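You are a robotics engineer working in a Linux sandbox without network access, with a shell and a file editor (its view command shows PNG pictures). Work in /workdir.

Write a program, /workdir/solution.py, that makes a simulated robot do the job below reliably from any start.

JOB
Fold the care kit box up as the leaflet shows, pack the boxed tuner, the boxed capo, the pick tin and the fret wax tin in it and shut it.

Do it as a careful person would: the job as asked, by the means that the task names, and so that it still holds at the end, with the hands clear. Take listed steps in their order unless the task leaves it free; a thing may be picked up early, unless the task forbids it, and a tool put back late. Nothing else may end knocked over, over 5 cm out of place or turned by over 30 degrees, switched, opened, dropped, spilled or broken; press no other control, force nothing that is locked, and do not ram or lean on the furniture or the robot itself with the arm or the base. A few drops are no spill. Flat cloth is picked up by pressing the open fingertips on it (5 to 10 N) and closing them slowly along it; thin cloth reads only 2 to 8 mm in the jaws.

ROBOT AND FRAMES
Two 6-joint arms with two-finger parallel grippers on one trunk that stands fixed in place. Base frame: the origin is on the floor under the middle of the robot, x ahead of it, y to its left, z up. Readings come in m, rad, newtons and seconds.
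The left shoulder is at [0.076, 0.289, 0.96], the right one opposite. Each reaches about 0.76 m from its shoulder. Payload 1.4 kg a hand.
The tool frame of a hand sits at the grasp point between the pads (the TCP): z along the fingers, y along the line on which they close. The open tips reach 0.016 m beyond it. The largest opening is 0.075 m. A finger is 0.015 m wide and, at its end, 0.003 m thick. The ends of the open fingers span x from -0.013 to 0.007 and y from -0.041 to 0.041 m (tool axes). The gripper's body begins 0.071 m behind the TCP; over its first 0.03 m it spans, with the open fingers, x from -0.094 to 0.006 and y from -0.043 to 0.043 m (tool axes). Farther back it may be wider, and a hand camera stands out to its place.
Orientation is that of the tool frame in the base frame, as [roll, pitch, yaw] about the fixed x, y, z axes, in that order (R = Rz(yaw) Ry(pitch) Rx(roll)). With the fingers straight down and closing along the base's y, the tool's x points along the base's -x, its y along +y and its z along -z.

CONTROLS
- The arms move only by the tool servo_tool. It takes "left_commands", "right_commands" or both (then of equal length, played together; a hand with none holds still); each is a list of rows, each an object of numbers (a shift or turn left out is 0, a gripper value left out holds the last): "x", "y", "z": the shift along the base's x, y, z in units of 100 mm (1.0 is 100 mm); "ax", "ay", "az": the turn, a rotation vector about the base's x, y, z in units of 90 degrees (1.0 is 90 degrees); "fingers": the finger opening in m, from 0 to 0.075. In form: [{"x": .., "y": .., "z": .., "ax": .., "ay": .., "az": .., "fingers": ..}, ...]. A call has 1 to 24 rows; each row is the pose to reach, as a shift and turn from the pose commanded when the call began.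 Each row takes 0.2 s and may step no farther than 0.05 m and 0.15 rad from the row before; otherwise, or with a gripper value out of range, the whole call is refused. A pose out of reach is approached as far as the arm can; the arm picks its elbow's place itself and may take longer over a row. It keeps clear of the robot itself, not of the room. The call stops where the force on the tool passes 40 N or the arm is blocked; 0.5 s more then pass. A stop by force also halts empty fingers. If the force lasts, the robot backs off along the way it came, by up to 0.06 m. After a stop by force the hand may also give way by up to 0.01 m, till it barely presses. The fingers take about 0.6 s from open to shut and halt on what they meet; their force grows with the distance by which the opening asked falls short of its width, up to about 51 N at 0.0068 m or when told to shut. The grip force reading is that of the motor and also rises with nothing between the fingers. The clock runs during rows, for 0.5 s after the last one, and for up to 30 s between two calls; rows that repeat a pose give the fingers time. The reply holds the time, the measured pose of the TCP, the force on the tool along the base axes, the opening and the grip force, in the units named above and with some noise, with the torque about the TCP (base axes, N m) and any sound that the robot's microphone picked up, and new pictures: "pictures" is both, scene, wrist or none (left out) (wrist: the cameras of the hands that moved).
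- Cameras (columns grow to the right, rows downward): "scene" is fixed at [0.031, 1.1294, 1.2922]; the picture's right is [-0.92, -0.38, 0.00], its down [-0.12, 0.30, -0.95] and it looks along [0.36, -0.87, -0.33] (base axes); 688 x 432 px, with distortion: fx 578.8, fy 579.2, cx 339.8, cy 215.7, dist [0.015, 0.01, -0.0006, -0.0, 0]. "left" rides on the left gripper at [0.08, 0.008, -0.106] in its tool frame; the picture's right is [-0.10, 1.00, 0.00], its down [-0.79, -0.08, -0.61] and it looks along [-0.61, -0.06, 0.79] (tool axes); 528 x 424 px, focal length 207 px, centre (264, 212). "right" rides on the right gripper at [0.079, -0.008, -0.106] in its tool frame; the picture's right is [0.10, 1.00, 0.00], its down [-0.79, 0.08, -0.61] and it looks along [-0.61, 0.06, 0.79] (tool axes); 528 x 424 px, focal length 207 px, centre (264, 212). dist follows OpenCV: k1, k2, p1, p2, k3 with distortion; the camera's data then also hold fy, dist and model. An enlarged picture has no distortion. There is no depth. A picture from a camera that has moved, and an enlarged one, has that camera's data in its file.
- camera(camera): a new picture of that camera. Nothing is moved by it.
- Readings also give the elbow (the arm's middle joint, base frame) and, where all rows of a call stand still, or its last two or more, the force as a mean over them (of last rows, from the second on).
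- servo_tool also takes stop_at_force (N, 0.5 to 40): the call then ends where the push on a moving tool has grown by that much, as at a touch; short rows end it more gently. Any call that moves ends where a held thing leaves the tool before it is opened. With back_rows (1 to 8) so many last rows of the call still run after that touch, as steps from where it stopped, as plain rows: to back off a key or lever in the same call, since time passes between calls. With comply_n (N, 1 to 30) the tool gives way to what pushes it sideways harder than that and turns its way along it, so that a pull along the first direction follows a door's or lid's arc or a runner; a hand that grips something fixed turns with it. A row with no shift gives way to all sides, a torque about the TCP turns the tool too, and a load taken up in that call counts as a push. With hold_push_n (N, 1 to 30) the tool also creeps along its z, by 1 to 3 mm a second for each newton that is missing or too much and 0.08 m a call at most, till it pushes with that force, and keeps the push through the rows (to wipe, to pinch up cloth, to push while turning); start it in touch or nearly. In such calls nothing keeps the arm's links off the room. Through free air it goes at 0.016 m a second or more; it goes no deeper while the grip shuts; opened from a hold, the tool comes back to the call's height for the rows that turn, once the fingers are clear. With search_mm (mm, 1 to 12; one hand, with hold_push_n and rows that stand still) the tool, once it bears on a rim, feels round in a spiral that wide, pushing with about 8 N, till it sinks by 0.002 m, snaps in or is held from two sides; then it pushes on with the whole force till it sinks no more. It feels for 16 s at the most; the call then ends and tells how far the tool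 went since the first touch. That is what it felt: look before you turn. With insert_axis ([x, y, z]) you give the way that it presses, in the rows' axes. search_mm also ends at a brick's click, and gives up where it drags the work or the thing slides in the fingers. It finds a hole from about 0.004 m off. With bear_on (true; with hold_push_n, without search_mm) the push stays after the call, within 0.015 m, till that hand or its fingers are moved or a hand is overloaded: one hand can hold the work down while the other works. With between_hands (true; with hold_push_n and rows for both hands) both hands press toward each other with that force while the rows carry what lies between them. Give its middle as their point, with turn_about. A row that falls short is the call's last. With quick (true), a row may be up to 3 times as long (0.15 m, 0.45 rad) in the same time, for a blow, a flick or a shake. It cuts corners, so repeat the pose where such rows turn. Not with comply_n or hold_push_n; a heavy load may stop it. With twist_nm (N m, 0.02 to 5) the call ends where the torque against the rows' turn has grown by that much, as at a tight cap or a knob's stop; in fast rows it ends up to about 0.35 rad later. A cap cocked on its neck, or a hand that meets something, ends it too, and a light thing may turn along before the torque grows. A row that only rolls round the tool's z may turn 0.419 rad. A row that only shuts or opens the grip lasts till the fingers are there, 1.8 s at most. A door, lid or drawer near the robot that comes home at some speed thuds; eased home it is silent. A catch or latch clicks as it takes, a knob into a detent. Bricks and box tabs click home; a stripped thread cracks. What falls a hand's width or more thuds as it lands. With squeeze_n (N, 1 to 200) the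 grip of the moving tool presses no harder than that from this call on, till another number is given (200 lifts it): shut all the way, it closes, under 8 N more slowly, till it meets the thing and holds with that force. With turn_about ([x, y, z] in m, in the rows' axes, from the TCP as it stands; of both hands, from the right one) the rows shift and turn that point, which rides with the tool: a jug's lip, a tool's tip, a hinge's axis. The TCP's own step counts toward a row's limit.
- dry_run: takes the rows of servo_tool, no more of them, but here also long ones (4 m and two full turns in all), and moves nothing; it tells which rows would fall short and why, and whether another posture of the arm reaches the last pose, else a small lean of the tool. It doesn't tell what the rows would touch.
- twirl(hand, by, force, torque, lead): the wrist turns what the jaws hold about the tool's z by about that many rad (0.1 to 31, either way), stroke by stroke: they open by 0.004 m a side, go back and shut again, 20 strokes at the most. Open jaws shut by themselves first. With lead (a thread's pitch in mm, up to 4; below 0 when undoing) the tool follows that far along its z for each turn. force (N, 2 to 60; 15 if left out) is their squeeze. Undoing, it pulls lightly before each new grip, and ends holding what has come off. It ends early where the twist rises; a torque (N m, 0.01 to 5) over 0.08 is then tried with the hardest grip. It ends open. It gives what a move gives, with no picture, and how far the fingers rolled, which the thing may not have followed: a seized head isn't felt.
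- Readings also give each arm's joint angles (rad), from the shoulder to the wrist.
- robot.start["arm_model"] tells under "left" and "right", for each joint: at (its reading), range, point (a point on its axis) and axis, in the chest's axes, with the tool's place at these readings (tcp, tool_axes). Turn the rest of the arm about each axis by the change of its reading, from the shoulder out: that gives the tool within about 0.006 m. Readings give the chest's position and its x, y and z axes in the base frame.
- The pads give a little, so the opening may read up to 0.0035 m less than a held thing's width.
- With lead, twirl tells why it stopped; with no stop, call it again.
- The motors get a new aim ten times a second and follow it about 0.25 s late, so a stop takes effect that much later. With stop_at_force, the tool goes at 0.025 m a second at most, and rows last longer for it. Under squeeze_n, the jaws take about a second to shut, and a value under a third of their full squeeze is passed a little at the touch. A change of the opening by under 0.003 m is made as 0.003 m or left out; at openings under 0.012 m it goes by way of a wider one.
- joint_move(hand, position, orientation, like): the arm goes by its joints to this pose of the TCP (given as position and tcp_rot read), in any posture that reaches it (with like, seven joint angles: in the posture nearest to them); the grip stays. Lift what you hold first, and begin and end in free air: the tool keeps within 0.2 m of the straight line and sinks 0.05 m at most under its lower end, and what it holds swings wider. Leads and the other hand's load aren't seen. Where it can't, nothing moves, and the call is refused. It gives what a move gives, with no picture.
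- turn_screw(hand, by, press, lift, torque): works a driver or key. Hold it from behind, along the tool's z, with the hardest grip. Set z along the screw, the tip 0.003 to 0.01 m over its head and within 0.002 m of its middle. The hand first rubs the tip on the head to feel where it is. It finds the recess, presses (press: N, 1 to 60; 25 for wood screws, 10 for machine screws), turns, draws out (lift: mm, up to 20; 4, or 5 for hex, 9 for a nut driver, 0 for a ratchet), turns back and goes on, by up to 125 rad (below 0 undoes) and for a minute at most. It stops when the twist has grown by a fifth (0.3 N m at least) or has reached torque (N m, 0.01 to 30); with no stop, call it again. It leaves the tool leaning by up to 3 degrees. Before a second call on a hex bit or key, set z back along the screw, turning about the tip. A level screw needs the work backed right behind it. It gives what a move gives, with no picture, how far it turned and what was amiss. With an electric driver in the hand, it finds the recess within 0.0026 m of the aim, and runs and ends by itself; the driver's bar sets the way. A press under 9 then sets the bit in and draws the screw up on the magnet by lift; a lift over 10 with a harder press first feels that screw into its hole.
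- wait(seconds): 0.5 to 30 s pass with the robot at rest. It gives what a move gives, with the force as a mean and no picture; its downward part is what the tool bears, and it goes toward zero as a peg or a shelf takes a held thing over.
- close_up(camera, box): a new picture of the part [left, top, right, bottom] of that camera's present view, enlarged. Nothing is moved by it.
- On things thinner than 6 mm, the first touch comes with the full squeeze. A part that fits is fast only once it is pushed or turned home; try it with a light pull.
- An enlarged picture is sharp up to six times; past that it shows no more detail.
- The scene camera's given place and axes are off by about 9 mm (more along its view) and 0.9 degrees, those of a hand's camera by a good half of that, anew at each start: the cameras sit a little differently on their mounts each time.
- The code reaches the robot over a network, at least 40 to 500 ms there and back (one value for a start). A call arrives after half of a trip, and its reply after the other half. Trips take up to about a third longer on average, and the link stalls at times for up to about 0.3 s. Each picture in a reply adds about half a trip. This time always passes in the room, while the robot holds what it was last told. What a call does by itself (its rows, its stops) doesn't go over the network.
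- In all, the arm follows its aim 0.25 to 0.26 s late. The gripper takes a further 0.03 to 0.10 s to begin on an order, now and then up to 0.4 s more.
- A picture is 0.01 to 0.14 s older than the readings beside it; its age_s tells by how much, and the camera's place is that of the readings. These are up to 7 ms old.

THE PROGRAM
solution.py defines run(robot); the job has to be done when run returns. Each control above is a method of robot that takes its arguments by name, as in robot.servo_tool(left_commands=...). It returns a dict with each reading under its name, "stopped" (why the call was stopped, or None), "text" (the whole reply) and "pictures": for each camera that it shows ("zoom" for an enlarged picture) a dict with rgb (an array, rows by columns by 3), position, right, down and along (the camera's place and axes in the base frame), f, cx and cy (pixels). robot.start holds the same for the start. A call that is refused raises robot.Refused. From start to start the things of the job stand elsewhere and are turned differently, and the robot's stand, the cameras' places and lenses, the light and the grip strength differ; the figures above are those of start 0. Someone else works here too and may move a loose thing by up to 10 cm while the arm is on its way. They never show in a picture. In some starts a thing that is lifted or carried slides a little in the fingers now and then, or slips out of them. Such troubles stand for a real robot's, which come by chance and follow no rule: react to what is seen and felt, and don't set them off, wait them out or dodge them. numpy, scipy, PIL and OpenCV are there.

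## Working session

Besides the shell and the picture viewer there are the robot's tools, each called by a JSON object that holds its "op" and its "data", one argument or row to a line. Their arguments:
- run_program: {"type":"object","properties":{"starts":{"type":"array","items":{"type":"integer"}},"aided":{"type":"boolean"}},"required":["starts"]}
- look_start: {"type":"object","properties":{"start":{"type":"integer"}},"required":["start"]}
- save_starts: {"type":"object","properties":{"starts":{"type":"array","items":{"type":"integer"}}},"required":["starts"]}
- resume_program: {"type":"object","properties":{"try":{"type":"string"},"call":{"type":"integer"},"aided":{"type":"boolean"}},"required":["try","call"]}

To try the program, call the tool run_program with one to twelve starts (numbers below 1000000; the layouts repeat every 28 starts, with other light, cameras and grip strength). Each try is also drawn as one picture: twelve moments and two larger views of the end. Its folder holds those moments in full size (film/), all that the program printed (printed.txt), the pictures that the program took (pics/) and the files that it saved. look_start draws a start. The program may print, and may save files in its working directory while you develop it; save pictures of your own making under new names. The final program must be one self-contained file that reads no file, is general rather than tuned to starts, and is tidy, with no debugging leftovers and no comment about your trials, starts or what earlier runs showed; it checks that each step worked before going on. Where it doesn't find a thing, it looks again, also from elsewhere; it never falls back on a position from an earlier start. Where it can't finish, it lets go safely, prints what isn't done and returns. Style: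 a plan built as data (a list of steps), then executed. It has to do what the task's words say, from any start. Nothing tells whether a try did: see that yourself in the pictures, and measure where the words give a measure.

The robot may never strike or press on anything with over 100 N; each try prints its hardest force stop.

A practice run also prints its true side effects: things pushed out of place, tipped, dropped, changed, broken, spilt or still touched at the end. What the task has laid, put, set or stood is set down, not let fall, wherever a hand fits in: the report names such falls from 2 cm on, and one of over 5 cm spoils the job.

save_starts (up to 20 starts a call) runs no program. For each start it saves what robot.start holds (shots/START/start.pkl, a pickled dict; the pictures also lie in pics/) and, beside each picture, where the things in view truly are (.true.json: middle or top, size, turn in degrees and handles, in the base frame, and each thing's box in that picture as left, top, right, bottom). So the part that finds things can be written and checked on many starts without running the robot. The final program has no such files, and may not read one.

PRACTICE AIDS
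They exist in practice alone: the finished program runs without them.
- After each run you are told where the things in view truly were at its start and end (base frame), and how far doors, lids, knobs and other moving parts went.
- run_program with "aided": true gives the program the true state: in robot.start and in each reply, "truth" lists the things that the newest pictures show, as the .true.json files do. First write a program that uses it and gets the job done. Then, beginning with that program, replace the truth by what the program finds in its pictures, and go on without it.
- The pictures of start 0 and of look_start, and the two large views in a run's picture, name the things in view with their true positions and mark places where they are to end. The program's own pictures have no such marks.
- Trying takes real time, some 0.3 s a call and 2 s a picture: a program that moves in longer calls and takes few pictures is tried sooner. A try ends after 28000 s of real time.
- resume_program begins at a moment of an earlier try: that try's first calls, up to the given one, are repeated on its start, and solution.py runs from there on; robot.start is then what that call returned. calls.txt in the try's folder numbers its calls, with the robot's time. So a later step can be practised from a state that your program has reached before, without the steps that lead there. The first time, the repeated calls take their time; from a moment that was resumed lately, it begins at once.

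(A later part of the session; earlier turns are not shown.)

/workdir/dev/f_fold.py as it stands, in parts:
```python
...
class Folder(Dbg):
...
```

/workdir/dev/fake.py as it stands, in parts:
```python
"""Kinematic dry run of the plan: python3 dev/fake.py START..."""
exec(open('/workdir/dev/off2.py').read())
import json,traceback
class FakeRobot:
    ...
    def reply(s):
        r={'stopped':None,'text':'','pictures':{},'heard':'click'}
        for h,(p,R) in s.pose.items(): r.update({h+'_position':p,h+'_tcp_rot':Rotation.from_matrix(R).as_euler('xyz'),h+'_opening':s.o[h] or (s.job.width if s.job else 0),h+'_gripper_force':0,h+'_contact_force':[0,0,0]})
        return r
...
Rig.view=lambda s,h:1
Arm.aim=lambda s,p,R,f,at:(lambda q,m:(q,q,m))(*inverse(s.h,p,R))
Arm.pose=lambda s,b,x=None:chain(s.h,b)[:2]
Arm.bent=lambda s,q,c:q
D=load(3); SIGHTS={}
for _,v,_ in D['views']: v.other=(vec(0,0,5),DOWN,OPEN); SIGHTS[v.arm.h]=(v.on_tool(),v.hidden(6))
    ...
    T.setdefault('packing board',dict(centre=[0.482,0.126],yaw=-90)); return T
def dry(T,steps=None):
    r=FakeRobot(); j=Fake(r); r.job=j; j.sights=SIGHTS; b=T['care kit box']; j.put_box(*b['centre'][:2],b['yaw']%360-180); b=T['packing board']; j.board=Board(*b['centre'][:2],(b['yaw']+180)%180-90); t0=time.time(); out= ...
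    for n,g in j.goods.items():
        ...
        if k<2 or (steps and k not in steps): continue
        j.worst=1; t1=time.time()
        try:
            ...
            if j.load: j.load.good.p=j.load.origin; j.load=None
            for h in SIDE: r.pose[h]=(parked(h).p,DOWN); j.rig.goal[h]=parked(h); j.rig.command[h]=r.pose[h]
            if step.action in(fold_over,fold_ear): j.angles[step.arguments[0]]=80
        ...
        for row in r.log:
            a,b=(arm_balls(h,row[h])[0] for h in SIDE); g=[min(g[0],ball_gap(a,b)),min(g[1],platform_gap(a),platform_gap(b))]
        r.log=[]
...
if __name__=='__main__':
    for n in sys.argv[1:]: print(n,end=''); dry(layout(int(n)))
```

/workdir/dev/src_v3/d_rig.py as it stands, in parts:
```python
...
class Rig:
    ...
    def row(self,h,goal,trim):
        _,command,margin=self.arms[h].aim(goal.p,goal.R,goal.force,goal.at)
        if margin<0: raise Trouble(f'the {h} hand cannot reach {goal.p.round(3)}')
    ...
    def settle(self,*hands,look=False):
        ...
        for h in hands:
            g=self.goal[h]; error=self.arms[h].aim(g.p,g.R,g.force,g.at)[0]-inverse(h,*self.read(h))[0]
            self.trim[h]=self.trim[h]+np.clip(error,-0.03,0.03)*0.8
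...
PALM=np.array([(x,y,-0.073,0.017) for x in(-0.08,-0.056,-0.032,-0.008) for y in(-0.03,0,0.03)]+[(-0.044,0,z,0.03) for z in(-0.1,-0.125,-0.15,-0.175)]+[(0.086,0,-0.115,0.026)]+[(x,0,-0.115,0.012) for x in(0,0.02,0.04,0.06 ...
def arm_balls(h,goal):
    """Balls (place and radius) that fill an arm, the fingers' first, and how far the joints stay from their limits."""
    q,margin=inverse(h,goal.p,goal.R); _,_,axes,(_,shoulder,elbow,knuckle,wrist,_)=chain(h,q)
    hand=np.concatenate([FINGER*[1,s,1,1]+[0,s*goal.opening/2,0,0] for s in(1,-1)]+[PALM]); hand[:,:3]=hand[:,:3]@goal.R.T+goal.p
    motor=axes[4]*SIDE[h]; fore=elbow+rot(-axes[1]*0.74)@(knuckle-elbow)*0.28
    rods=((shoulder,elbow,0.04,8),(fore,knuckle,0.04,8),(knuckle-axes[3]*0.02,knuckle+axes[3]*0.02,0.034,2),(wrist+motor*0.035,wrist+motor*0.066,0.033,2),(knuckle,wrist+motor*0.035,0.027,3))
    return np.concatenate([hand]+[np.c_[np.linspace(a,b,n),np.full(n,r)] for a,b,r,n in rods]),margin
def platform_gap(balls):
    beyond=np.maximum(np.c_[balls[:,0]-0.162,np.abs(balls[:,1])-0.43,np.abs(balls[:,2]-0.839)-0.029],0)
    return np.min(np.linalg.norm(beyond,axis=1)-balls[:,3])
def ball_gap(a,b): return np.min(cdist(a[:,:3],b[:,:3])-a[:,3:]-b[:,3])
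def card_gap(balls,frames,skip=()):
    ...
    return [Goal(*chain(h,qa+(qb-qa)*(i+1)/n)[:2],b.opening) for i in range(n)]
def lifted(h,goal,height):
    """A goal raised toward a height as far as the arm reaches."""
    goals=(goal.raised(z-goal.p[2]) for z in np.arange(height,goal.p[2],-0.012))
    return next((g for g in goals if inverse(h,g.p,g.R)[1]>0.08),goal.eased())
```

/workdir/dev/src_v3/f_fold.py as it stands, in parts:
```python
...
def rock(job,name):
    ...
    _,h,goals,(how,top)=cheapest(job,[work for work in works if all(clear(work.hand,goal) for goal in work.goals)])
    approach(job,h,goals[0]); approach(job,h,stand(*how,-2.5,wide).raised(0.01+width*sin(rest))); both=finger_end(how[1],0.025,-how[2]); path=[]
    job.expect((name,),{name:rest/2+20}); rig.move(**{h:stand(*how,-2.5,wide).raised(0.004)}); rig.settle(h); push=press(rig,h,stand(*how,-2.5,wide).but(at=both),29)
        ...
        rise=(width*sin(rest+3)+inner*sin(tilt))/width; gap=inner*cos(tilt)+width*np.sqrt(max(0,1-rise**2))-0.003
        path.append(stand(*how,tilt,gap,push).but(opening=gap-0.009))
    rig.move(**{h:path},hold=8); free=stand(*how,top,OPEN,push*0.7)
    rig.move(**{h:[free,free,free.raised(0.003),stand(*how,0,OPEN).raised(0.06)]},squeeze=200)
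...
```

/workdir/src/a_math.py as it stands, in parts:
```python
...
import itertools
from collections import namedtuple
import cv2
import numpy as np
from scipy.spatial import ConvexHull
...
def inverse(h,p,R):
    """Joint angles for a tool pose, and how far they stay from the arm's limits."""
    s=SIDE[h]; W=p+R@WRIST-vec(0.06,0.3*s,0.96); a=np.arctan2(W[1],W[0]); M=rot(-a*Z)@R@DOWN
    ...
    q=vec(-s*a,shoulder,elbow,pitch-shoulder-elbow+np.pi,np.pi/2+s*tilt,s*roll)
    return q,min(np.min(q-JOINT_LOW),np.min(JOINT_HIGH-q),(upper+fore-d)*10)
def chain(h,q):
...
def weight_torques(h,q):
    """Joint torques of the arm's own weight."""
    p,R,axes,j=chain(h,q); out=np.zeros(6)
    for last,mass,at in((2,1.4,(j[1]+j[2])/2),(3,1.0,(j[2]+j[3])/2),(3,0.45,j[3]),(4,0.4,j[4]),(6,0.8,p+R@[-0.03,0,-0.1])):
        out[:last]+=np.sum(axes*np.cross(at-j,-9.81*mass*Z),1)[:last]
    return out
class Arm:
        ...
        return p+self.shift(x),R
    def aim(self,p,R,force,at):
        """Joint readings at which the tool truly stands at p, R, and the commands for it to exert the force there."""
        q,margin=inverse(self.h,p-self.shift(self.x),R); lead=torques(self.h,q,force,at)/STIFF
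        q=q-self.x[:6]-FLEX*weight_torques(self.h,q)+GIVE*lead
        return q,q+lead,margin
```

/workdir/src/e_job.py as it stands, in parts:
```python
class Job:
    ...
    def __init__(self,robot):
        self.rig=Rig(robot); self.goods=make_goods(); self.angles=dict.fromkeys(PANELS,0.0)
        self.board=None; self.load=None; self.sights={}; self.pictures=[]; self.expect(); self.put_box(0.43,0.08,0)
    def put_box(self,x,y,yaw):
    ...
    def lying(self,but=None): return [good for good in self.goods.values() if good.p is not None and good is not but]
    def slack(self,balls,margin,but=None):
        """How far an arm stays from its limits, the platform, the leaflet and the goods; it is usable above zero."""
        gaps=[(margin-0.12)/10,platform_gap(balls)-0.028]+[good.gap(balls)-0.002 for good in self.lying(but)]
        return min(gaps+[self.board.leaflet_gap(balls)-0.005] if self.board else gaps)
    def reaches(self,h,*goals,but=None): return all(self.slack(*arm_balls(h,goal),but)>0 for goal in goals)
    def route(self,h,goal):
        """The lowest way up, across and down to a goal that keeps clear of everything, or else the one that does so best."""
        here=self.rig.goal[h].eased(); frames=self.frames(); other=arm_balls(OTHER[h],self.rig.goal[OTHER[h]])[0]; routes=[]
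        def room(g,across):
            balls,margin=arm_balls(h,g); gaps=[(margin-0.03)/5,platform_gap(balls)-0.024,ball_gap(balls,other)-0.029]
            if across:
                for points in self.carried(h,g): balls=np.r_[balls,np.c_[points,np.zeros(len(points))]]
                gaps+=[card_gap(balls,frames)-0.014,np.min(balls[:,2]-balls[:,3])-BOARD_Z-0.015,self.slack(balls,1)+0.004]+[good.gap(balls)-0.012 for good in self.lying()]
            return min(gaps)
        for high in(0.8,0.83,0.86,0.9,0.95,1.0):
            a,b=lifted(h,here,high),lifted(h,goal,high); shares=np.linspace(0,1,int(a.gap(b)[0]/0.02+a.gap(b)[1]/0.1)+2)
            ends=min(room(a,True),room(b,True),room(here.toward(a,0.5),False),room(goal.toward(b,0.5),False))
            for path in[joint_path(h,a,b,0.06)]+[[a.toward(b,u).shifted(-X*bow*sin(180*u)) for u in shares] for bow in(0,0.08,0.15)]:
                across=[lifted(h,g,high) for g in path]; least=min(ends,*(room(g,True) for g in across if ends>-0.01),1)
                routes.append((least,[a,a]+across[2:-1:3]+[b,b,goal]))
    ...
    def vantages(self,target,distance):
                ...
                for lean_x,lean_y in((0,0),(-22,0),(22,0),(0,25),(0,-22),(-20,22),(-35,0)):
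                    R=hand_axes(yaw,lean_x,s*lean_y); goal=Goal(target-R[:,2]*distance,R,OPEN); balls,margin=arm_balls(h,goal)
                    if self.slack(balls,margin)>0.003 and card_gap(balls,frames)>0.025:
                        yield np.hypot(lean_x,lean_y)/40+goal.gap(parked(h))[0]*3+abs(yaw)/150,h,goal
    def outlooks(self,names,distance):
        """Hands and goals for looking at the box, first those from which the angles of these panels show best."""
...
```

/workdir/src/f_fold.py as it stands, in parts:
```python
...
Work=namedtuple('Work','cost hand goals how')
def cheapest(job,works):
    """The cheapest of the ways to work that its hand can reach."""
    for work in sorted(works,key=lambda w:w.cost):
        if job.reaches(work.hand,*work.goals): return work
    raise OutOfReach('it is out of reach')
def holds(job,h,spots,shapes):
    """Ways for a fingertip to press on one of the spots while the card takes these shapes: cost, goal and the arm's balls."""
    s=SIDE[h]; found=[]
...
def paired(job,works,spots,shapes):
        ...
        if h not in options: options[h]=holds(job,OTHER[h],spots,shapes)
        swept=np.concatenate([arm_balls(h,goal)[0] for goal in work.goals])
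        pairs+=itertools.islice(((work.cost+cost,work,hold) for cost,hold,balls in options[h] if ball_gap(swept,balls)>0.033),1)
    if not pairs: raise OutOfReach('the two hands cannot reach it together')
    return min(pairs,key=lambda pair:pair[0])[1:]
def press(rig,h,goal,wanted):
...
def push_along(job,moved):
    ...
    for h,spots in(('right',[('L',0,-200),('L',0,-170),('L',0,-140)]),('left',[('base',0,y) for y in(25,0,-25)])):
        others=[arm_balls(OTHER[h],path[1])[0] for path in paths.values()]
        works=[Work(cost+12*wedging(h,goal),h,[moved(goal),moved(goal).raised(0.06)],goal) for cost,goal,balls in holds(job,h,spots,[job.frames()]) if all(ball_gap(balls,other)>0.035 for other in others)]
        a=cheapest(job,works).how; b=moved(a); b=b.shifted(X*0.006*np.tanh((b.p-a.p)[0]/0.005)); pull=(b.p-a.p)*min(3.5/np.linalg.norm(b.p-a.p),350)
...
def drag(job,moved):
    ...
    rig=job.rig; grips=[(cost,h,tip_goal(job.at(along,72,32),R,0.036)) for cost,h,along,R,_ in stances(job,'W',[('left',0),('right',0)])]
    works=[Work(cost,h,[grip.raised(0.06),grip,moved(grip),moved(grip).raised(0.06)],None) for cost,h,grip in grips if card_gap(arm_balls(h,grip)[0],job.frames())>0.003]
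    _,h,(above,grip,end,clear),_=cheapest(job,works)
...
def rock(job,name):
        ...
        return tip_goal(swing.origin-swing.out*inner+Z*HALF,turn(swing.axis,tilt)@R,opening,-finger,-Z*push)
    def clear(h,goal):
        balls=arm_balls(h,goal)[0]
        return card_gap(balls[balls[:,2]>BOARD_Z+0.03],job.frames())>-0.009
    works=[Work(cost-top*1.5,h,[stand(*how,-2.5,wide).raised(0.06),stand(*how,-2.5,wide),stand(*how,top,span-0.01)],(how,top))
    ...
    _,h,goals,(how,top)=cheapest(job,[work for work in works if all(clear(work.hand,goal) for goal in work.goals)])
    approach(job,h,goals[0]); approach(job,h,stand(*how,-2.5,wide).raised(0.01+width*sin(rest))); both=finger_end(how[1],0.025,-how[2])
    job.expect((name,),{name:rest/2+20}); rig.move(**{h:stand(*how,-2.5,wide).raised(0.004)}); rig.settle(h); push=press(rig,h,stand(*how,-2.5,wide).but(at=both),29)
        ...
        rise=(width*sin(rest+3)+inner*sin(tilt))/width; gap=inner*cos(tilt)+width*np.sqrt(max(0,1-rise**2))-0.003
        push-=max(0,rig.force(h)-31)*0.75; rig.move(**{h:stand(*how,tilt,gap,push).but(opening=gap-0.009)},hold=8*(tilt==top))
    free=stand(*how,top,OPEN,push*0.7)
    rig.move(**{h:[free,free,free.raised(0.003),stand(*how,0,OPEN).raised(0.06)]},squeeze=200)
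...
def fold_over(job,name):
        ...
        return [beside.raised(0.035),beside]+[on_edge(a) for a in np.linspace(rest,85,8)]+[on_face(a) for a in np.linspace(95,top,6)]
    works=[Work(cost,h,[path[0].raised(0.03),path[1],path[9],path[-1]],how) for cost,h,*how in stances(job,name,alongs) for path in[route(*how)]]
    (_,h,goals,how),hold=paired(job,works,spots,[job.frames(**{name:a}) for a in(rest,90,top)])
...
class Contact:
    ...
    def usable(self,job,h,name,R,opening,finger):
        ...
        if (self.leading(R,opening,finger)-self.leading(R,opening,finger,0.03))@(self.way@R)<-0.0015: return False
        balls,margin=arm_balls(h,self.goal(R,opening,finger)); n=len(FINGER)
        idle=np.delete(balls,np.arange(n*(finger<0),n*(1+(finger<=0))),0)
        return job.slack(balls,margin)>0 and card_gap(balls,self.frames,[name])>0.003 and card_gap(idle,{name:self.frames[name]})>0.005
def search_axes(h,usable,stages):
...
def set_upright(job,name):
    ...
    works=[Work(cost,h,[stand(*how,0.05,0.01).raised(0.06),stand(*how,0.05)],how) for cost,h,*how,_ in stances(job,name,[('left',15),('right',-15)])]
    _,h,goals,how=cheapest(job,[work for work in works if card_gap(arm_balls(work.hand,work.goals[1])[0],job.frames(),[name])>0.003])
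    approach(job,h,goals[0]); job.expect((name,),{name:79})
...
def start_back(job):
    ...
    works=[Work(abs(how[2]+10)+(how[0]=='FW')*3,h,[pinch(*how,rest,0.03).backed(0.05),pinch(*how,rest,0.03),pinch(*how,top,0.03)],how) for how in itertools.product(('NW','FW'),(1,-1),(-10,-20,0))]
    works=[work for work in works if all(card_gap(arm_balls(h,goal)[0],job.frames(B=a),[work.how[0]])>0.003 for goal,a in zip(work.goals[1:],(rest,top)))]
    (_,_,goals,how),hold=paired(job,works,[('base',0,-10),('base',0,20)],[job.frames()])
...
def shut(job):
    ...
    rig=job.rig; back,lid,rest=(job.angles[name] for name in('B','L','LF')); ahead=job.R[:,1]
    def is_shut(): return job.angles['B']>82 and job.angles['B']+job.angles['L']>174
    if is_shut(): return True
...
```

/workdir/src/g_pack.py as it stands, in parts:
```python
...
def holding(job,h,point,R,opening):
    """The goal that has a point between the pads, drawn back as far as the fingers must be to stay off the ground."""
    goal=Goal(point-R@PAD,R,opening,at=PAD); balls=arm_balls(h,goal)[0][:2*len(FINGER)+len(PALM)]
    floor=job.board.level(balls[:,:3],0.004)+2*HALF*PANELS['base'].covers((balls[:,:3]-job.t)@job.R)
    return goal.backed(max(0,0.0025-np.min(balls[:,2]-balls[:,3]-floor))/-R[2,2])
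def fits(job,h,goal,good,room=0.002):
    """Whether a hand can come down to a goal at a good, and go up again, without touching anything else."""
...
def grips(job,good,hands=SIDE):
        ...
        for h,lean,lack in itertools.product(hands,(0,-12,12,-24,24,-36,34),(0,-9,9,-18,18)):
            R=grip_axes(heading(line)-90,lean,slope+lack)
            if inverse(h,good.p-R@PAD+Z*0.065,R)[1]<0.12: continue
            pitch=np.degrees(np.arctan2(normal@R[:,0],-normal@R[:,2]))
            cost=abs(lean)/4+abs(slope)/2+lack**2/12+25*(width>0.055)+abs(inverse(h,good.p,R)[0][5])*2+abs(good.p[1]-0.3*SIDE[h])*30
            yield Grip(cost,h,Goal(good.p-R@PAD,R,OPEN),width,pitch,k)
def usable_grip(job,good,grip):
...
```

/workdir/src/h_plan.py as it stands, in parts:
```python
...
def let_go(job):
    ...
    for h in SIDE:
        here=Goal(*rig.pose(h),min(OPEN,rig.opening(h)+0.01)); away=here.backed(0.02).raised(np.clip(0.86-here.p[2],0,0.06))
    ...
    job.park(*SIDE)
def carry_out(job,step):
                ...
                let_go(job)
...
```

```bash
cd /workdir; export OMP_NUM_THREADS=1 OPENBLAS_NUM_THREADS=1; cat > /tmp/g13.py <<'E'
exec(open('/workdir/dev/off2.py').read())
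import zlib
d=pickle.loads(zlib.decompress(open('/workdir/runs/099_start13/mark_7.z','rb').read()))
class R: 
    start={h+k:v for h in SIDE for k,v in(('_position',[0.34,0.42*SIDE[h],0.95]),('_tcp_rot',[np.pi,0,np.pi]),('_opening',0.075))}
job=Job(R()); vars(job).update(d['job']); job.board=Board(*d['board']); job.put_box(*job.place)
for h in SIDE: vars(job.rig.arms[h]).update(d['arms'][h]); print(h,np.degrees(job.rig.arms[h].x[:6]),job.rig.arms[h].shift(job.rig.arms[h].x))
for n,(p,Rr) in d['goods'].items(): job.goods[n].p,job.goods[n].R=p,Rr
class Stop(Exception): pass
real=paired
def paired(*a):
    global W,H
    W,H=real(*a); raise Stop
try: fold_over(job,'F')
except Stop: pass
h=W.hand; o=OTHER[h]
def spaces(h,g):
    q,c,m=job.rig.arms[h].aim(g.p,g.R,g.force,g.at)
    return [g,Goal(*chain(h,q)[:2],g.opening),Goal(*chain(h,c)[:2],g.opening)]
for push in(0,13,20,27):
  hs=spaces(o,H.but(force=-Z*push)); print('push',push,[g.p for g in hs])
  for g in W.goals[2:]:
    ws=spaces(h,g); print([w.p for w in ws],[round(ball_gap(arm_balls(h,a)[0],arm_balls(o,b)[0])*1000) for a,b in zip(ws,hs)])
a,b=arm_balls(h,ws[1])[0],arm_balls(o,hs[1])[0]; D=cdist(a[:,:3],b[:,:3])-a[:,3:]-b[:,3]; i,j=np.unravel_index(D.argmin(),D.shape); print(i,j,len(FINGER)*2,len(PALM),len(a),a[i],b[j]); print(W.goals[-1].R,H.R)
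E
python3 /tmp/g13.py
```

```text
left [-0.1124 -1.1011  0.6725  1.8875  0.3961  0.6432] [ 0.0143 -0.002  -0.0004]
right [-0.636   0.652  -0.8703 -2.5117 -2.1765  0.4644] [-0.007  -0.0024  0.0071]
push 0 [array([ 0.3267, -0.0221,  0.772 ]), array([ 0.3289, -0.028 ,  0.7686]), array([ 0.3289, -0.028 ,  0.7686])]
[array([0.4489, 0.068 , 0.8101]), array([0.4437, 0.0619, 0.8125]), array([0.4294, 0.0617, 0.812 ])] [52, 39, 32]
[array([0.4197, 0.068 , 0.8017]), array([0.4126, 0.0622, 0.8025]), array([0.3896, 0.0643, 0.7998])] [34, 21, 15]
push 13 [array([ 0.3267, -0.0221,  0.772 ]), array([ 0.3263, -0.0306,  0.7654]), array([ 0.3161, -0.0417,  0.757 ])]
[array([0.4489, 0.068 , 0.8101]), array([0.4437, 0.0619, 0.8125]), array([0.4294, 0.0617, 0.812 ])] [52, 38, 31]
[array([0.4197, 0.068 , 0.8017]), array([0.4126, 0.0622, 0.8025]), array([0.3896, 0.0643, 0.7998])] [34, 19, 9]
push 20 [array([ 0.3267, -0.0221,  0.772 ]), array([ 0.325 , -0.0321,  0.7637]), array([ 0.3091, -0.0493,  0.7514])]
[array([0.4489, 0.068 , 0.8101]), array([0.4437, 0.0619, 0.8125]), array([0.4294, 0.0617, 0.812 ])] [52, 38, 32]
[array([0.4197, 0.068 , 0.8017]), array([0.4126, 0.0622, 0.8025]), array([0.3896, 0.0643, 0.7998])] [34, 18, 8]
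push 27 [array([ 0.3267, -0.0221,  0.772 ]), array([ 0.3236, -0.0335,  0.7621]), array([ 0.302 , -0.0569,  0.7462])]
[array([0.4489, 0.068 , 0.8101]), array([0.4437, 0.0619, 0.8125]), array([0.4294, 0.0617, 0.812 ])] [52, 38, 34]
[array([0.4197, 0.068 , 0.8017]), array([0.4126, 0.0622, 0.8025]), array([0.3896, 0.0643, 0.7998])] [34, 18, 8]
90 130 90 21 134 [0.3921 0.0181 0.9039 0.017 ] [ 0.3436 -0.0065  0.9438  0.033 ]
[[-0.0463  0.9925 -0.1127]
 [ 0.9271  0.0007 -0.3747]
 [-0.3718 -0.1219 -0.9203]] [[-0.665   0.6639  0.342 ]
 [ 0.7066  0.7076  0.0003]
 [-0.2418  0.2418 -0.9397]]
```

```bash
cd /workdir; python3 mont.py 1 1 runs/099_start12/fit_902.jpg runs/099_start3/fit_939.jpg 2>&1 | tail -1; tail -32 runs/099_start12/log.txt | cut -c1-170
```

```text
    #f 884 r True want [  0. -78.  38.] is [ -0. -78.  38.] [-5. -3.  0.]
    # 885 servo l4 [413, 93, 826] F[-4, 0, 0] o29 r4 [398, -56, 808] F[-1, -1, 1] o0  
    # 886 servo l2 [413, 94, 827] F[-1, 0, 0] o29 r2 [397, -56, 808] F[0, -1, 0] o0  
    # 887 servo l2 [412, 93, 827] F[6, -1, -1] o29 r2 [395, -56, 806] F[3, 0, 0] o0  
    # 888 servo l2 [413, 93, 828] F[-2, 1, -1] o29 r2 [395, -55, 806] F[-3, 0, 0] o0  
    #f 888 l True want [ 0. 43. 67.] is [ 1. 45. 65.] [-2.  1. -1.]
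    #f 888 r True want [  0. -78.  38.] is [ -1. -78.  37.] [-3. -0.  0.]
    # 889 servo l3 [413, 85, 831] F[-5, 2, 0] o29 r3 [396, -55, 806] F[-1, -1, -1] o0  
    # 890 servo l2 [412, 86, 828] F[-3, 1, 1] o29 r2 [397, -55, 808] F[-2, -1, 0] o0  
    # 891 servo l2 [413, 87, 827] F[-6, 2, 3] o29 r2 [398, -56, 807] F[1, 0, 2] o0  
    #f 891 l True want [ 0. 44. 58.] is [ 1. 42. 59.] [-6.  2.  3.]
    #f 891 r True want [  0. -78.  38.] is [  2. -79.  38.] [1. 0. 2.]
    # 892 servo l3 [412, 83, 825] F[-3, 2, 2] o29 r3 [396, -55, 806] F[3, 1, 0] o0  
    # 893 servo l2 [412, 85, 823] F[-2, 1, 2] o29 r2 [396, -56, 807] F[1, 0, -1] o0  
    #f 893 l True want [ 0. 44. 50.] is [ 0. 44. 50.] [-2.  1.  2.]
    #f 893 r True want [  0. -78.  38.] is [ -0. -79.  37.] [ 1.  0. -1.]
    # 894 servo l2 [411, 85, 818] F[-4, 2, 3] o29 r2 [396, -55, 807] F[1, 1, -1] o0  
    #f 894 l True want [ 0. 44. 44.] is [-1. 45. 44.] [-4.  2.  3.]
    #f 894 r True want [  0. -78.  38.] is [ -0. -79.  37.] [ 1.  1. -1.]
    # 895 wait  
    # 896 servo r7 [394, -86, 866] F[0, 1, -3] o0  
    # 897 servo l8 [413, 84, 866] F[1, -1, -3] o29  
    # 898 servo r15 [338, -420, 946] F[-2, 0, -2] o74  
    # 899 servo l11 [375, 59, 874] F[4, -2, 0] o75  
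    # 900 servo l2 [375, 59, 874] F[4, -2, 0] o75  
    # 901 servo l16 [352, 15, 872] F[3, -3, -2] o75  
    # 902 servo l2 [352, 15, 872] F[3, -3, -1] o75  
  902 measure True [0, 0, -1] B=85/88 L=89/95 LF=84/85 NB=83/90 [411.0, 34.0, -5.0] WRONG
    # 903 servo l6 [339, 14, 887] F[0, -1, -2] o75  
    # 904 servo r6 [338, -420, 965] F[0, 0, -2] o74  
    # 905 servo l22 [338, 425, 951] F[-2, -1, -1] o75  
    # 906 servo r6 [337, -420, 950] F[-1, 0, 2] o74  
```

View /tmp/m.png

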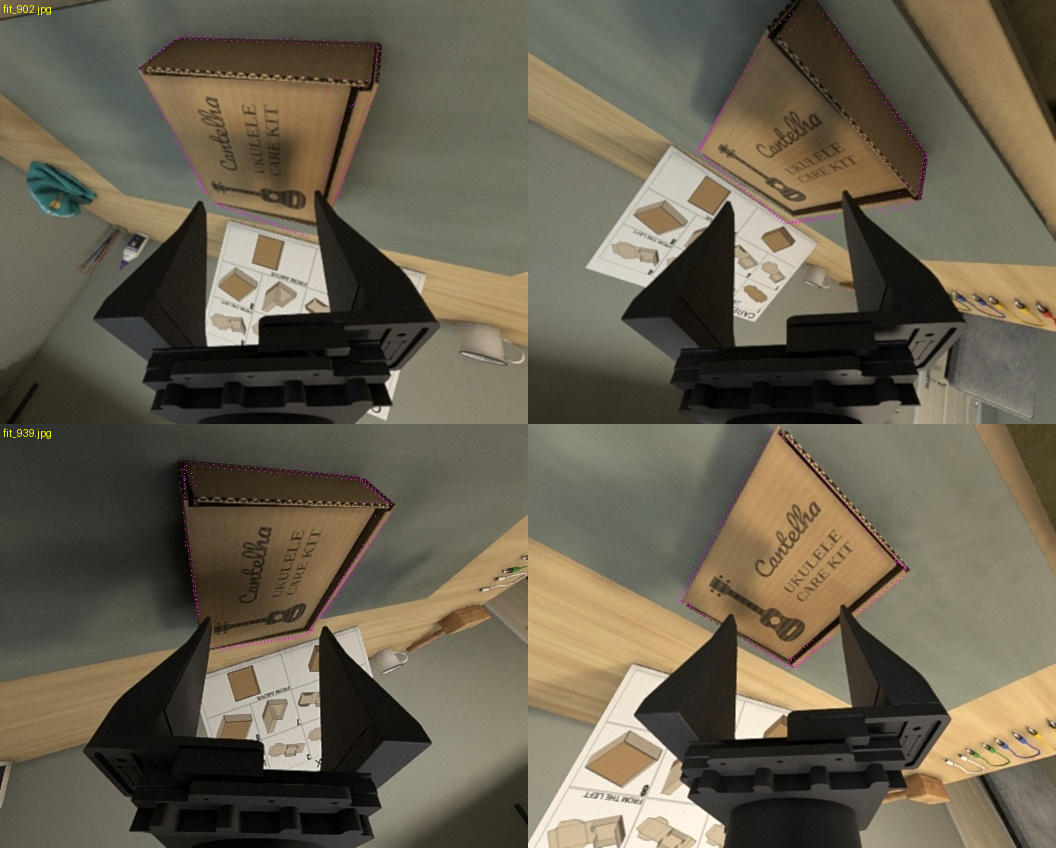

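```bash
cd /workdir; cp -r src dev/src_v4; cat > /tmp/e.py <<'E'
exec(open('/workdir/dev/sub.py').read())
import re
sub('src/a_math.py',
('"""Joint angles for a tool pose, and how far they stay from the arm\'s limits."""','"""Joint angles for a tool pose, and how much reach the arm has to spare."""'),
('return q,min(np.min(q-JOINT_LOW),np.min(JOINT_HIGH-q),(upper+fore-d)*10)','return q,upper+fore-d'),
('''    def aim(self,p,R,force,at):
        """Joint readings at which the tool truly stands at p, R, and the commands for it to exert the force there."""
        q,margin=inverse(self.h,p-self.shift(self.x),R); lead=torques(self.h,q,force,at)/STIFF
        q=q-self.x[:6]-FLEX*weight_torques(self.h,q)+GIVE*lead
        return q,q+lead,margin''',
'''    def aim(self,goal):
        """Joint readings at which the tool truly stands at a goal, the commands that add its force, and their leeway."""
        q,spare=inverse(self.h,goal.p-self.shift(self.x),goal.R); lead=torques(self.h,q,goal.force,goal.at)/STIFF
        reading=q-self.x[:6]-FLEX*weight_torques(self.h,q)+GIVE*lead; command=reading+lead
        return reading,command,min(spare*10,*(command-JOINT_LOW),*(JOINT_HIGH-command))'''),
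('''    p,R,axes,j=chain(h,q); out=np.zeros(6)
    for last,mass,at in((2,1.4,(j[1]+j[2])/2),(3,1.0,(j[2]+j[3])/2),(3,0.45,j[3]),(4,0.4,j[4]),(6,0.8,p+R@[-0.03,0,-0.1])):
        out[:last]+=np.sum(axes*np.cross(at-j,-9.81*mass*Z),1)[:last]
    return out''',
'''    p,R,axes,j=chain(h,q); out=np.zeros(6); levers=np.cross(Z,axes)
    for last,mass,at in((2,1.4,(j[1]+j[2])/2),(3,1.0,(j[2]+j[3])/2),(3,0.45,j[3]),(4,0.4,j[4]),(6,0.8,p+R@[-0.03,0,-0.1])):
        out[:last]-=9.81*mass*np.sum(levers*(at-j),1)[:last]
    return out'''))
sub('src/d_rig.py',
('self.arms[h].aim(goal.p,goal.R,goal.force,goal.at)','self.arms[h].aim(goal)'),
('g=self.goal[h]; error=self.arms[h].aim(g.p,g.R,g.force,g.at)[0]-','error=self.arms[h].aim(self.goal[h])[0]-'),
('''def arm_balls(h,goal):
    """Balls (place and radius) that fill an arm, the fingers' first, and how far the joints stay from their limits."""
    q,margin=inverse(h,goal.p,goal.R); _,_,axes,(_,shoulder,elbow,knuckle,wrist,_)=chain(h,q)
    hand=np.concatenate([FINGER*[1,s,1,1]+[0,s*goal.opening/2,0,0] for s in(1,-1)]+[PALM]); hand[:,:3]=hand[:,:3]@goal.R.T+goal.p''',
'''def arm_balls(h,q,opening):
    """Balls (place and radius) that fill an arm at these joint angles, the fingers' first."""
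    p,R,axes,(_,shoulder,elbow,knuckle,wrist,_)=chain(h,q)
    hand=np.concatenate([FINGER*[1,s,1,1]+[0,s*opening/2,0,0] for s in(1,-1)]+[PALM]); hand[:,:3]=hand[:,:3]@R.T+p'''),
('''    return np.concatenate([hand]+[np.c_[np.linspace(a,b,n),np.full(n,r)] for a,b,r,n in rods]),margin
def platform_gap(balls):
    beyond=np.maximum(np.c_[balls[:,0]-0.162,np.abs(balls[:,1])-0.43,np.abs(balls[:,2]-0.839)-0.029],0)
    return np.min(np.linalg.norm(beyond,axis=1)-balls[:,3])
def ball_gap(a,b): return np.min(cdist(a[:,:3],b[:,:3])-a[:,3:]-b[:,3])''',
'''    return np.concatenate([hand,[(*(a+(b-a)*k/(n-1)),r) for a,b,r,n in rods for k in range(n)]])
class Body:
    """An arm at a goal: its balls where they truly are and where the robot reckons them, and its joints' leeway."""
    def __init__(self,arm,goal):
        _,command,self.leeway=arm.aim(goal); shift=arm.shift(arm.x)
        self.balls=arm_balls(arm.h,inverse(arm.h,goal.p-shift,goal.R)[0],goal.opening)+(*shift,0); self.reckoned=arm_balls(arm.h,command,goal.opening)
    def above(self,z): return self.balls[self.balls[:,2]>z]
    def platform_gap(self):
        def gap(balls): return np.min(np.linalg.norm(np.maximum(np.abs(balls[:,:3]-(0,0,0.839))-(0.162,0.43,0.029),0),axis=1)-balls[:,3])
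        return min(gap(self.reckoned),gap(self.balls)+0.015)
    def arm_gap(self,other):
        def gap(a,b): return np.min(cdist(a[:,:3],b[:,:3])-a[:,3:]-b[:,3])
        return min(gap(self.reckoned,other.reckoned),gap(self.balls,other.balls)+0.015)'''),
('def lifted(h,goal,height):','def lifted(arm,goal,height):'),('inverse(h,g.p,g.R)[1]>0.08','arm.aim(g)[2]>0.08'))
sub('src/e_job.py',
('self.pictures=[]; self.expect()','self.pictures=[]; self.tried=[]; self.expect()'),
('''    def slack(self,balls,margin,but=None):''','''    def body(self,h,goal): return Body(self.rig.arms[h],goal)
    def slack(self,body,but=None):'''),
('''gaps=[(margin-0.12)/10,platform_gap(balls)-0.028]+[good.gap(balls)-0.002 for good in self.lying(but)]
        return min(gaps+[self.board.leaflet_gap(balls)-0.005] if self.board else gaps)''',
'''gaps=[(body.leeway-0.11)/10,body.platform_gap()-0.028]+[good.gap(body.balls)-0.002 for good in self.lying(but)]
        return min(gaps+[self.board.leaflet_gap(body.balls)-0.005] if self.board else gaps)'''),
('def reaches(self,h,*goals,but=None): return all(self.slack(*arm_balls(h,goal),but)>0 for goal in goals)','def reaches(self,h,*goals): return all(self.slack(self.body(h,goal))>0 for goal in goals)'),
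('other=arm_balls(OTHER[h],self.rig.goal[OTHER[h]])[0]; routes=[]','other=self.body(OTHER[h],self.rig.goal[OTHER[h]]); arm=self.rig.arms[h]; routes=[]'),
('balls,margin=arm_balls(h,g); gaps=[(margin-0.03)/5,platform_gap(balls)-0.024,ball_gap(balls,other)-0.029]','body=self.body(h,g); balls=body.balls; gaps=[(body.leeway-0.03)/5,body.platform_gap()-0.024,body.arm_gap(other)-0.03]'),
('np.min(balls[:,2]-balls[:,3])-BOARD_Z-0.015,self.slack(balls,1)+0.004]+[good.gap(balls)-0.012 for good in self.lying()]','np.min(balls[:,2]-balls[:,3])-BOARD_Z-0.015]+[good.gap(balls)-0.012 for good in self.lying()]\n                if self.board: gaps.append(self.board.leaflet_gap(balls)-0.001)'),
('a,b=lifted(h,here,high),lifted(h,goal,high)','a,b=lifted(arm,here,high),lifted(arm,goal,high)'),('lifted(h,g,high)','lifted(arm,g,high)'),
('''goal=Goal(target-R[:,2]*distance,R,OPEN); balls,margin=arm_balls(h,goal)
                    if self.slack(balls,margin)>0.003 and card_gap(balls,frames)>0.025:''','''goal=Goal(target-R[:,2]*distance,R,OPEN); body=self.body(h,goal)
                    if self.slack(body)>0.003 and card_gap(body.balls,frames)>0.025:'''))
sub('src/f_fold.py',
('''def cheapest(job,works):
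    """The cheapest of the ways to work that its hand can reach."""
    for work in sorted(works,key=lambda w:w.cost):
        if job.reaches(work.hand,*work.goals): return work
''','''def ranked(job,works):
    """The ways to work by their cost, which rises for those that have just run into trouble."""
    def troubles(work): return sum(work.hand==other.hand and sum(work.goals[-1].gap(other.goals[-1]))<0.06 for other in job.tried)
    return sorted((work._replace(cost=work.cost+10*troubles(work)) for work in works),key=lambda work:work.cost)
def cheapest(job,works):
    """The cheapest of the ways to work that its hand can reach."""
    for work in ranked(job,works):
        if job.reaches(work.hand,*work.goals):
            job.tried.append(work)
            return work
'''),
("cost, goal and the arm's balls.","cost, goal and the pressing arm."),
('''; balls,margin=arm_balls(h,goal)
            if job.slack(balls,margin)>0 and job.reaches(h,goal.raised(0.05)):
                room=min(card_gap(balls[balls[:,2]>point[2]+0.008],frames) for frames in shapes)
                if room>0.004: found.append((rank*4+np.hypot(lean_x,lean_y)/3-min(room,0.012)*1000,goal,balls))''',
'''; body=job.body(h,goal.but(force=-Z*15))
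            if job.slack(body)>0 and job.reaches(h,goal.raised(0.05)):
                room=min(card_gap(body.above(point[2]+0.008),frames) for frames in shapes)
                if room>0.004: found.append((rank*4+np.hypot(lean_x,lean_y)/3-min(room,0.012)*1000,goal,body))'''),
('''    for work in sorted(works,key=lambda w:w.cost):
        h=work.hand''','''    for work in ranked(job,works):
        h=work.hand'''),
('''        swept=np.concatenate([arm_balls(h,goal)[0] for goal in work.goals])
        pairs+=itertools.islice(((work.cost+cost,work,hold) for cost,hold,balls in options[h] if ball_gap(swept,balls)>0.033),1)
    if not pairs: raise OutOfReach('the two hands cannot reach it together')
    return min(pairs,key=lambda pair:pair[0])[1:]''',
'''        swept=[job.body(h,goal) for goal in work.goals]
        for cost,hold,body in options[h]:
            gap=min(map(body.arm_gap,swept))
            if gap>0.032: pairs.append((work.cost+cost+max(0,0.042-gap)*1000,work,hold))
            if gap>0.042: break
    if not pairs: raise OutOfReach('the two hands cannot reach it together')
    _,work,hold=min(pairs,key=lambda pair:pair[0]); job.tried.append(work)
    return work,hold'''),
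('others=[arm_balls(OTHER[h],path[1])[0] for path in paths.values()]','others=[job.body(OTHER[h],path[2]) for path in paths.values()]'),
('for cost,goal,balls in holds(job,h,spots,[job.frames()]) if all(ball_gap(balls,other)>0.035 for other in others)]','for cost,goal,body in holds(job,h,spots,[job.frames()]) if all(body.arm_gap(other)>0.04 for other in others)]'),
('card_gap(arm_balls(h,grip)[0],job.frames())','card_gap(job.body(h,grip).balls,job.frames())'),
('''    def clear(h,goal):
        balls=arm_balls(h,goal)[0]
        return card_gap(balls[balls[:,2]>BOARD_Z+0.03],job.frames())>-0.009''','''    def clear(h,goal): return card_gap(job.body(h,goal).above(BOARD_Z+0.03),job.frames())>-0.009'''),
('''        push-=max(0,rig.force(h)-31)*0.75; rig.move(**{h:stand(*how,tilt,gap,push).but(opening=gap-0.009)},hold=8*(tilt==top))
    free=stand(*how,top,OPEN,push*0.7)''','''        path.append(stand(*how,tilt,gap,push).but(opening=gap-0.009))
    rig.move(**{h:path},hold=8); free=stand(*how,top,OPEN,push*0.7)'''),
('both=finger_end(how[1],0.025,-how[2])','both=finger_end(how[1],0.025,-how[2]); path=[]'),
('''balls,margin=arm_balls(h,self.goal(R,opening,finger)); n=len(FINGER)
        idle=np.delete(balls,np.arange(n*(finger<0),n*(1+(finger<=0))),0)
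        return job.slack(balls,margin)>0 and card_gap(balls,self.frames,[name])''','''body=job.body(h,self.goal(R,opening,finger)); n=len(FINGER)
        idle=np.delete(body.balls,np.arange(n*(finger<0),n*(1+(finger<=0))),0)
        return job.slack(body)>0 and card_gap(body.balls,self.frames,[name])'''),
('card_gap(arm_balls(work.hand,work.goals[1])[0],','card_gap(job.body(work.hand,work.goals[1]).balls,'),
('card_gap(arm_balls(h,goal)[0],job.frames(B=a)','card_gap(job.body(h,goal).balls,job.frames(B=a)'),
("job.angles['B']>82 and job.angles['B']+job.angles['L']>174","job.angles['B']>77 and job.angles['B']+job.angles['L']>169"),
("[path[0].raised(0.03),path[1],path[9],path[-1]]","[path[0].raised(0.03),path[1],path[9],path[12],path[-1]]"))
sub('src/g_pack.py',
('balls=arm_balls(h,goal)[0][:2*len(FINGER)+len(PALM)]','balls=job.body(h,goal).balls[:2*len(FINGER)+len(PALM)]'),
('''        balls,margin=arm_balls(h,g)
        if job.slack(balls,margin,good)<0 or card_gap(balls[balls[:,2]>BOARD_Z+0.009],frames)<room: return False''','''        body=job.body(h,g)
        if job.slack(body,good)<0 or card_gap(body.above(BOARD_Z+0.009),frames)<0.002: return False'''),
('def fits(job,h,goal,good,room=0.002):','def fits(job,h,goal,good):'),
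('''R=grip_axes(heading(line)-90,lean,slope+lack)
            if inverse(h,good.p-R@PAD+Z*0.065,R)[1]<0.12: continue''','''R=grip_axes(heading(line)-90,lean,slope+lack); goal=Goal(good.p-R@PAD,R,OPEN); q,_,leeway=job.rig.arms[h].aim(goal.raised(0.065))
            if leeway<0.11: continue'''),
('abs(inverse(h,good.p,R)[0][5])*2+abs(good.p[1]','abs(q[5])*2+abs(good.p[1]'),('Grip(cost,h,Goal(good.p-R@PAD,R,OPEN),width','Grip(cost,h,goal,width'))
sub('src/h_plan.py',
('''        if here.p[2]<0.95 and inverse(h,away.p,away.R)[1]>0.03: rig.move(**{h:[here,here,here.backed(0.02),away]},step=0.015,squeeze=200)
    job.park(*SIDE)''','''        with suppress(Trouble):
            if here.p[2]<0.93: rig.move(**{h:[here,here,here.backed(0.02),away]},step=0.015,squeeze=200)
    for h in(*SIDE,*SIDE):
        with suppress(Trouble): job.park(h)
    job.park(*SIDE)'''),
('away=here.backed(0.02).raised(np.clip(0.86-here.p[2],0,0.06))','away=lifted(rig.arms[h],here.backed(0.02),min(0.86,here.p[2]+0.08))'),
('''                if job.board: job.inspect()
            troubled=False''','''                if job.board: job.inspect()
            else: job.tried=[]
            troubled=False'''))
sub('src/a_math.py',('from collections import namedtuple\n','from collections import namedtuple\nfrom contextlib import suppress\n'))
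sub('dev/fake.py',
("Arm.aim=lambda s,p,R,f,at:(lambda q,m:(q,q,m))(*inverse(s.h,p,R))\nArm.pose=lambda s,b,x=None:chain(s.h,b)[:2]\nArm.bent=lambda s,q,c:q\n",
 "Arm.bent=lambda s,q,c:q+FLEX*weight_torques(s.h,q)\nRig.settle=lambda s,*h,look=False:None\npress=lambda rig,h,goal,wanted:(rig.move(**{h:goal.but(force=-Z*wanted*0.7)}),wanted*0.7)[1]\n"),
("def dry(T,steps=None):\n    r=FakeRobot(); j=Fake(r);","def dry(T,steps=None,seed=0):\n    r=FakeRobot(); j=Fake(r); rng=np.random.default_rng(seed)\n    for h,arm in j.rig.arms.items(): arm.x[:6]+=np.radians([0.3,0.7,0.6,2.9,1.6,2.5])*rng.normal(size=6); j.rig.goal[h]=Goal(*j.rig.pose(h),OPEN)\n    print(' j4',*(np.degrees(a.x[3]).round(1) for a in j.rig.arms.values()),end='')\n    pass;"),
("for h in SIDE: r.pose[h]=(parked(h).p,DOWN); j.rig.goal[h]=parked(h); j.rig.command[h]=r.pose[h]","for h in SIDE: r.pose[h]=chain(h,j.rig.arms[h].aim(parked(h))[1])[:2]; j.rig.goal[h]=parked(h); j.rig.command[h]=r.pose[h]"),
("        j.worst=1; t1","        j.tried=[]; j.worst=1; t1"),
("a,b=(arm_balls(h,row[h])[0] for h in SIDE); g=[min(g[0],ball_gap(a,b)),min(g[1],platform_gap(a),platform_gap(b))]",
 "a,b=(Body.__new__(Body) for h in SIDE)\n            for o,h in zip((a,b),SIDE): o.balls=o.reckoned=arm_balls(h,inverse(h,row[h].p,row[h].R)[0],row[h].opening)\n            g=[min(g[0],a.arm_gap(b)),min(g[1],a.platform_gap(),b.platform_gap())]"),
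("dry(layout(int(n)))","dry(layout(int(n)%28),seed=int(n))"))
E
python3 /tmp/e.py; grep -n "arm_balls\|ball_gap\|platform_gap(b" src/*.py dev/dbg.py | cut -c1-140
export OMP_NUM_THREADS=1 OPENBLAS_NUM_THREADS=1
python3 - <<'E'
import glob,numpy as np
new={};old={}
exec(''.join(open(f).read() for f in sorted(glob.glob('/workdir/src/*.py'))),new)
exec(''.join(open(f).read() for f in sorted(glob.glob('/workdir/dev/src_v4/*.py'))),old)
q=np.array([.3,.5,1.4,.3,1.2,.4])
print(new['weight_torques']('left',q),old['weight_torques']('left',q))
import timeit
a=new['Arm']('left'); g=new['Goal']((.4,.1,.8),new['DOWN'],.05)
print(timeit.timeit(lambda:new['Body'](a,g),number=300)/300,timeit.timeit(lambda:old['arm_balls']('left',g),number=300)/300)
E
(timeout 560 python3 dev/fake.py 8 13 0 2 5 7 > /tmp/f1.txt 2>&1 &  timeout 560 python3 dev/fake.py 1 3 4 6 9 10 > /tmp/f2.txt 2>&1; wait); cat /tmp/f1.txt /tmp/f2.txt
```

```text
src/d_rig.py:113:def arm_balls(h,q,opening):
src/d_rig.py:124:        self.balls=arm_balls(arm.h,inverse(arm.h,goal.p-shift,goal.R)[0],goal.opening)+(*shift,0); self.reckoned=arm_balls(
[ 0.         10.48282853  6.32334981  1.02430247  0.13442616 -0.05617291] [ 0.         10.48282853  6.32334981  1.02430247  0.13442616 -0.05617291]
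0.0008939550466554162 0.0002287465866659962
8 j4 0.1 5.2 home [0.378 0.03  0.   ] 53s rows 3959 [' capo:lc11', ' capo:lc14S', 'k tin:rc16S', 'k tin:rc4', 'tuner:lc4', 'x tin:rc16S', 'x tin:rc5']
13 j4 1.3 2.8 home [0.39 0.03 0.  ] 49s rows 3768 [' capo:lc14', 'k tin:rc2', 'tuner:lc7', 'x tin:rc20S', 'x tin:rc4']
0 j4 1.5 -2.5 home
     [0.402 0.03  0.   ]
     59s rows 3999
     [' capo:lc10S', ' capo:lc8', 'k tin:rc3', 'tuner:lc6', 'x tin:rc8']
     16 fold the near wing up: arms 41 platform 52 route -6 3s
     26 pack the fret wax tin: the right hand has no clear way @1257
     26 pack the fret wax tin: arms 258 platform 52 route -18 6s
     27 check the packing: the right hand has no clear way @1265
     27 check the packing: arms 275 platform 52 route -18 6s
2 j4 -5.9 -0.5 home
     [0.402 0.03  1.   ]
     61s rows 4191
     [' capo:lc18', 'k tin:rc24S', 'k tin:rc6', 'tuner:lc25S', 'tuner:lc3', 'x tin:rc14']
     16 fold the near wing up: arms 39 platform 52 route -8 2s
5 j4 2.4 5.9 home
     [0.4  0.03 1.  ]
     53s rows 4002
     [' capo:lc12', 'k tin:rc23S', 'k tin:rc5', 'tuner:lc6', 'x tin:rc22S', 'x tin:rc5']
     2 clear the way: arms 445 platform 22 route 4 3s
7 j4 -1.4 -0.7 home
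     [0.402 0.03  0.   ]
     55s rows 3997
     [' capo:lc9', 'k tin:rc32S', 'k tin:rc5', 'tuner:lc17', 'x tin:rc14S', 'x tin:rc5']
     16 fold the near wing up: arms 31 platform 52 route -8 2s
1 j4 -2.6 2.0 home [0.399 0.03  4.   ] 53s rows 3934 [' capo:lc14', 'k tin:rc18S', 'k tin:rc3', 'tuner:lc7', 'x tin:rc4', 'x tin:rc7S']
3 j4 -0.5 10.8 home
     [0.375 0.055 1.   ]
     54s rows 4132
     [' capo:lc37', 'k tin:rc19S', 'k tin:rc2', 'tuner:lc8', 'x tin:rc10S', 'x tin:rc3']
     14 roll the front wall over: arms 44 platform 21 route 4 3s
     28 shut the lid: arms 19 platform 32 route 5 1s
4 j4 3.1 1.8 home
     [0.402 0.03  1.   ]
     57s rows 4071
     [' capo:lc12', ' capo:lc34S', 'k tin:rc13', 'tuner:lc26S', 'tuner:lc5', 'x tin:rc20']
     16 fold the near wing up: arms 29 platform 52 route -6 2s
6 j4 0.7 2.7 home [0.402 0.066 0.   ] 64s rows 4307 [' capo:lc12', ' capo:lc18S', 'k tin:rc1', 'k tin:rc17S', 'tuner:lc56S', 'tuner:lc6', 'x tin:rc29S', 'x tin:rc4']
9 j4 3.0 -1.4 home
     [ 0.402  0.03  -2.   ]
     57s rows 4283
     [' capo:lc8S', ' capo:lc9', 'k tin:rc18S', 'k tin:rc3', 'tuner:lc24S', 'tuner:lc4', 'x tin:rc34S', 'x tin:rc5']
     16 fold the near wing up: arms 33 platform 52 route -6 2s
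10 j4 1.9 -0.2 home [0.402 0.066 0.   ] 53s rows 4079 [' capo:lc10', ' capo:lc14S', 'k tin:rc3', 'tuner:lc5', 'x tin:rc6']
```

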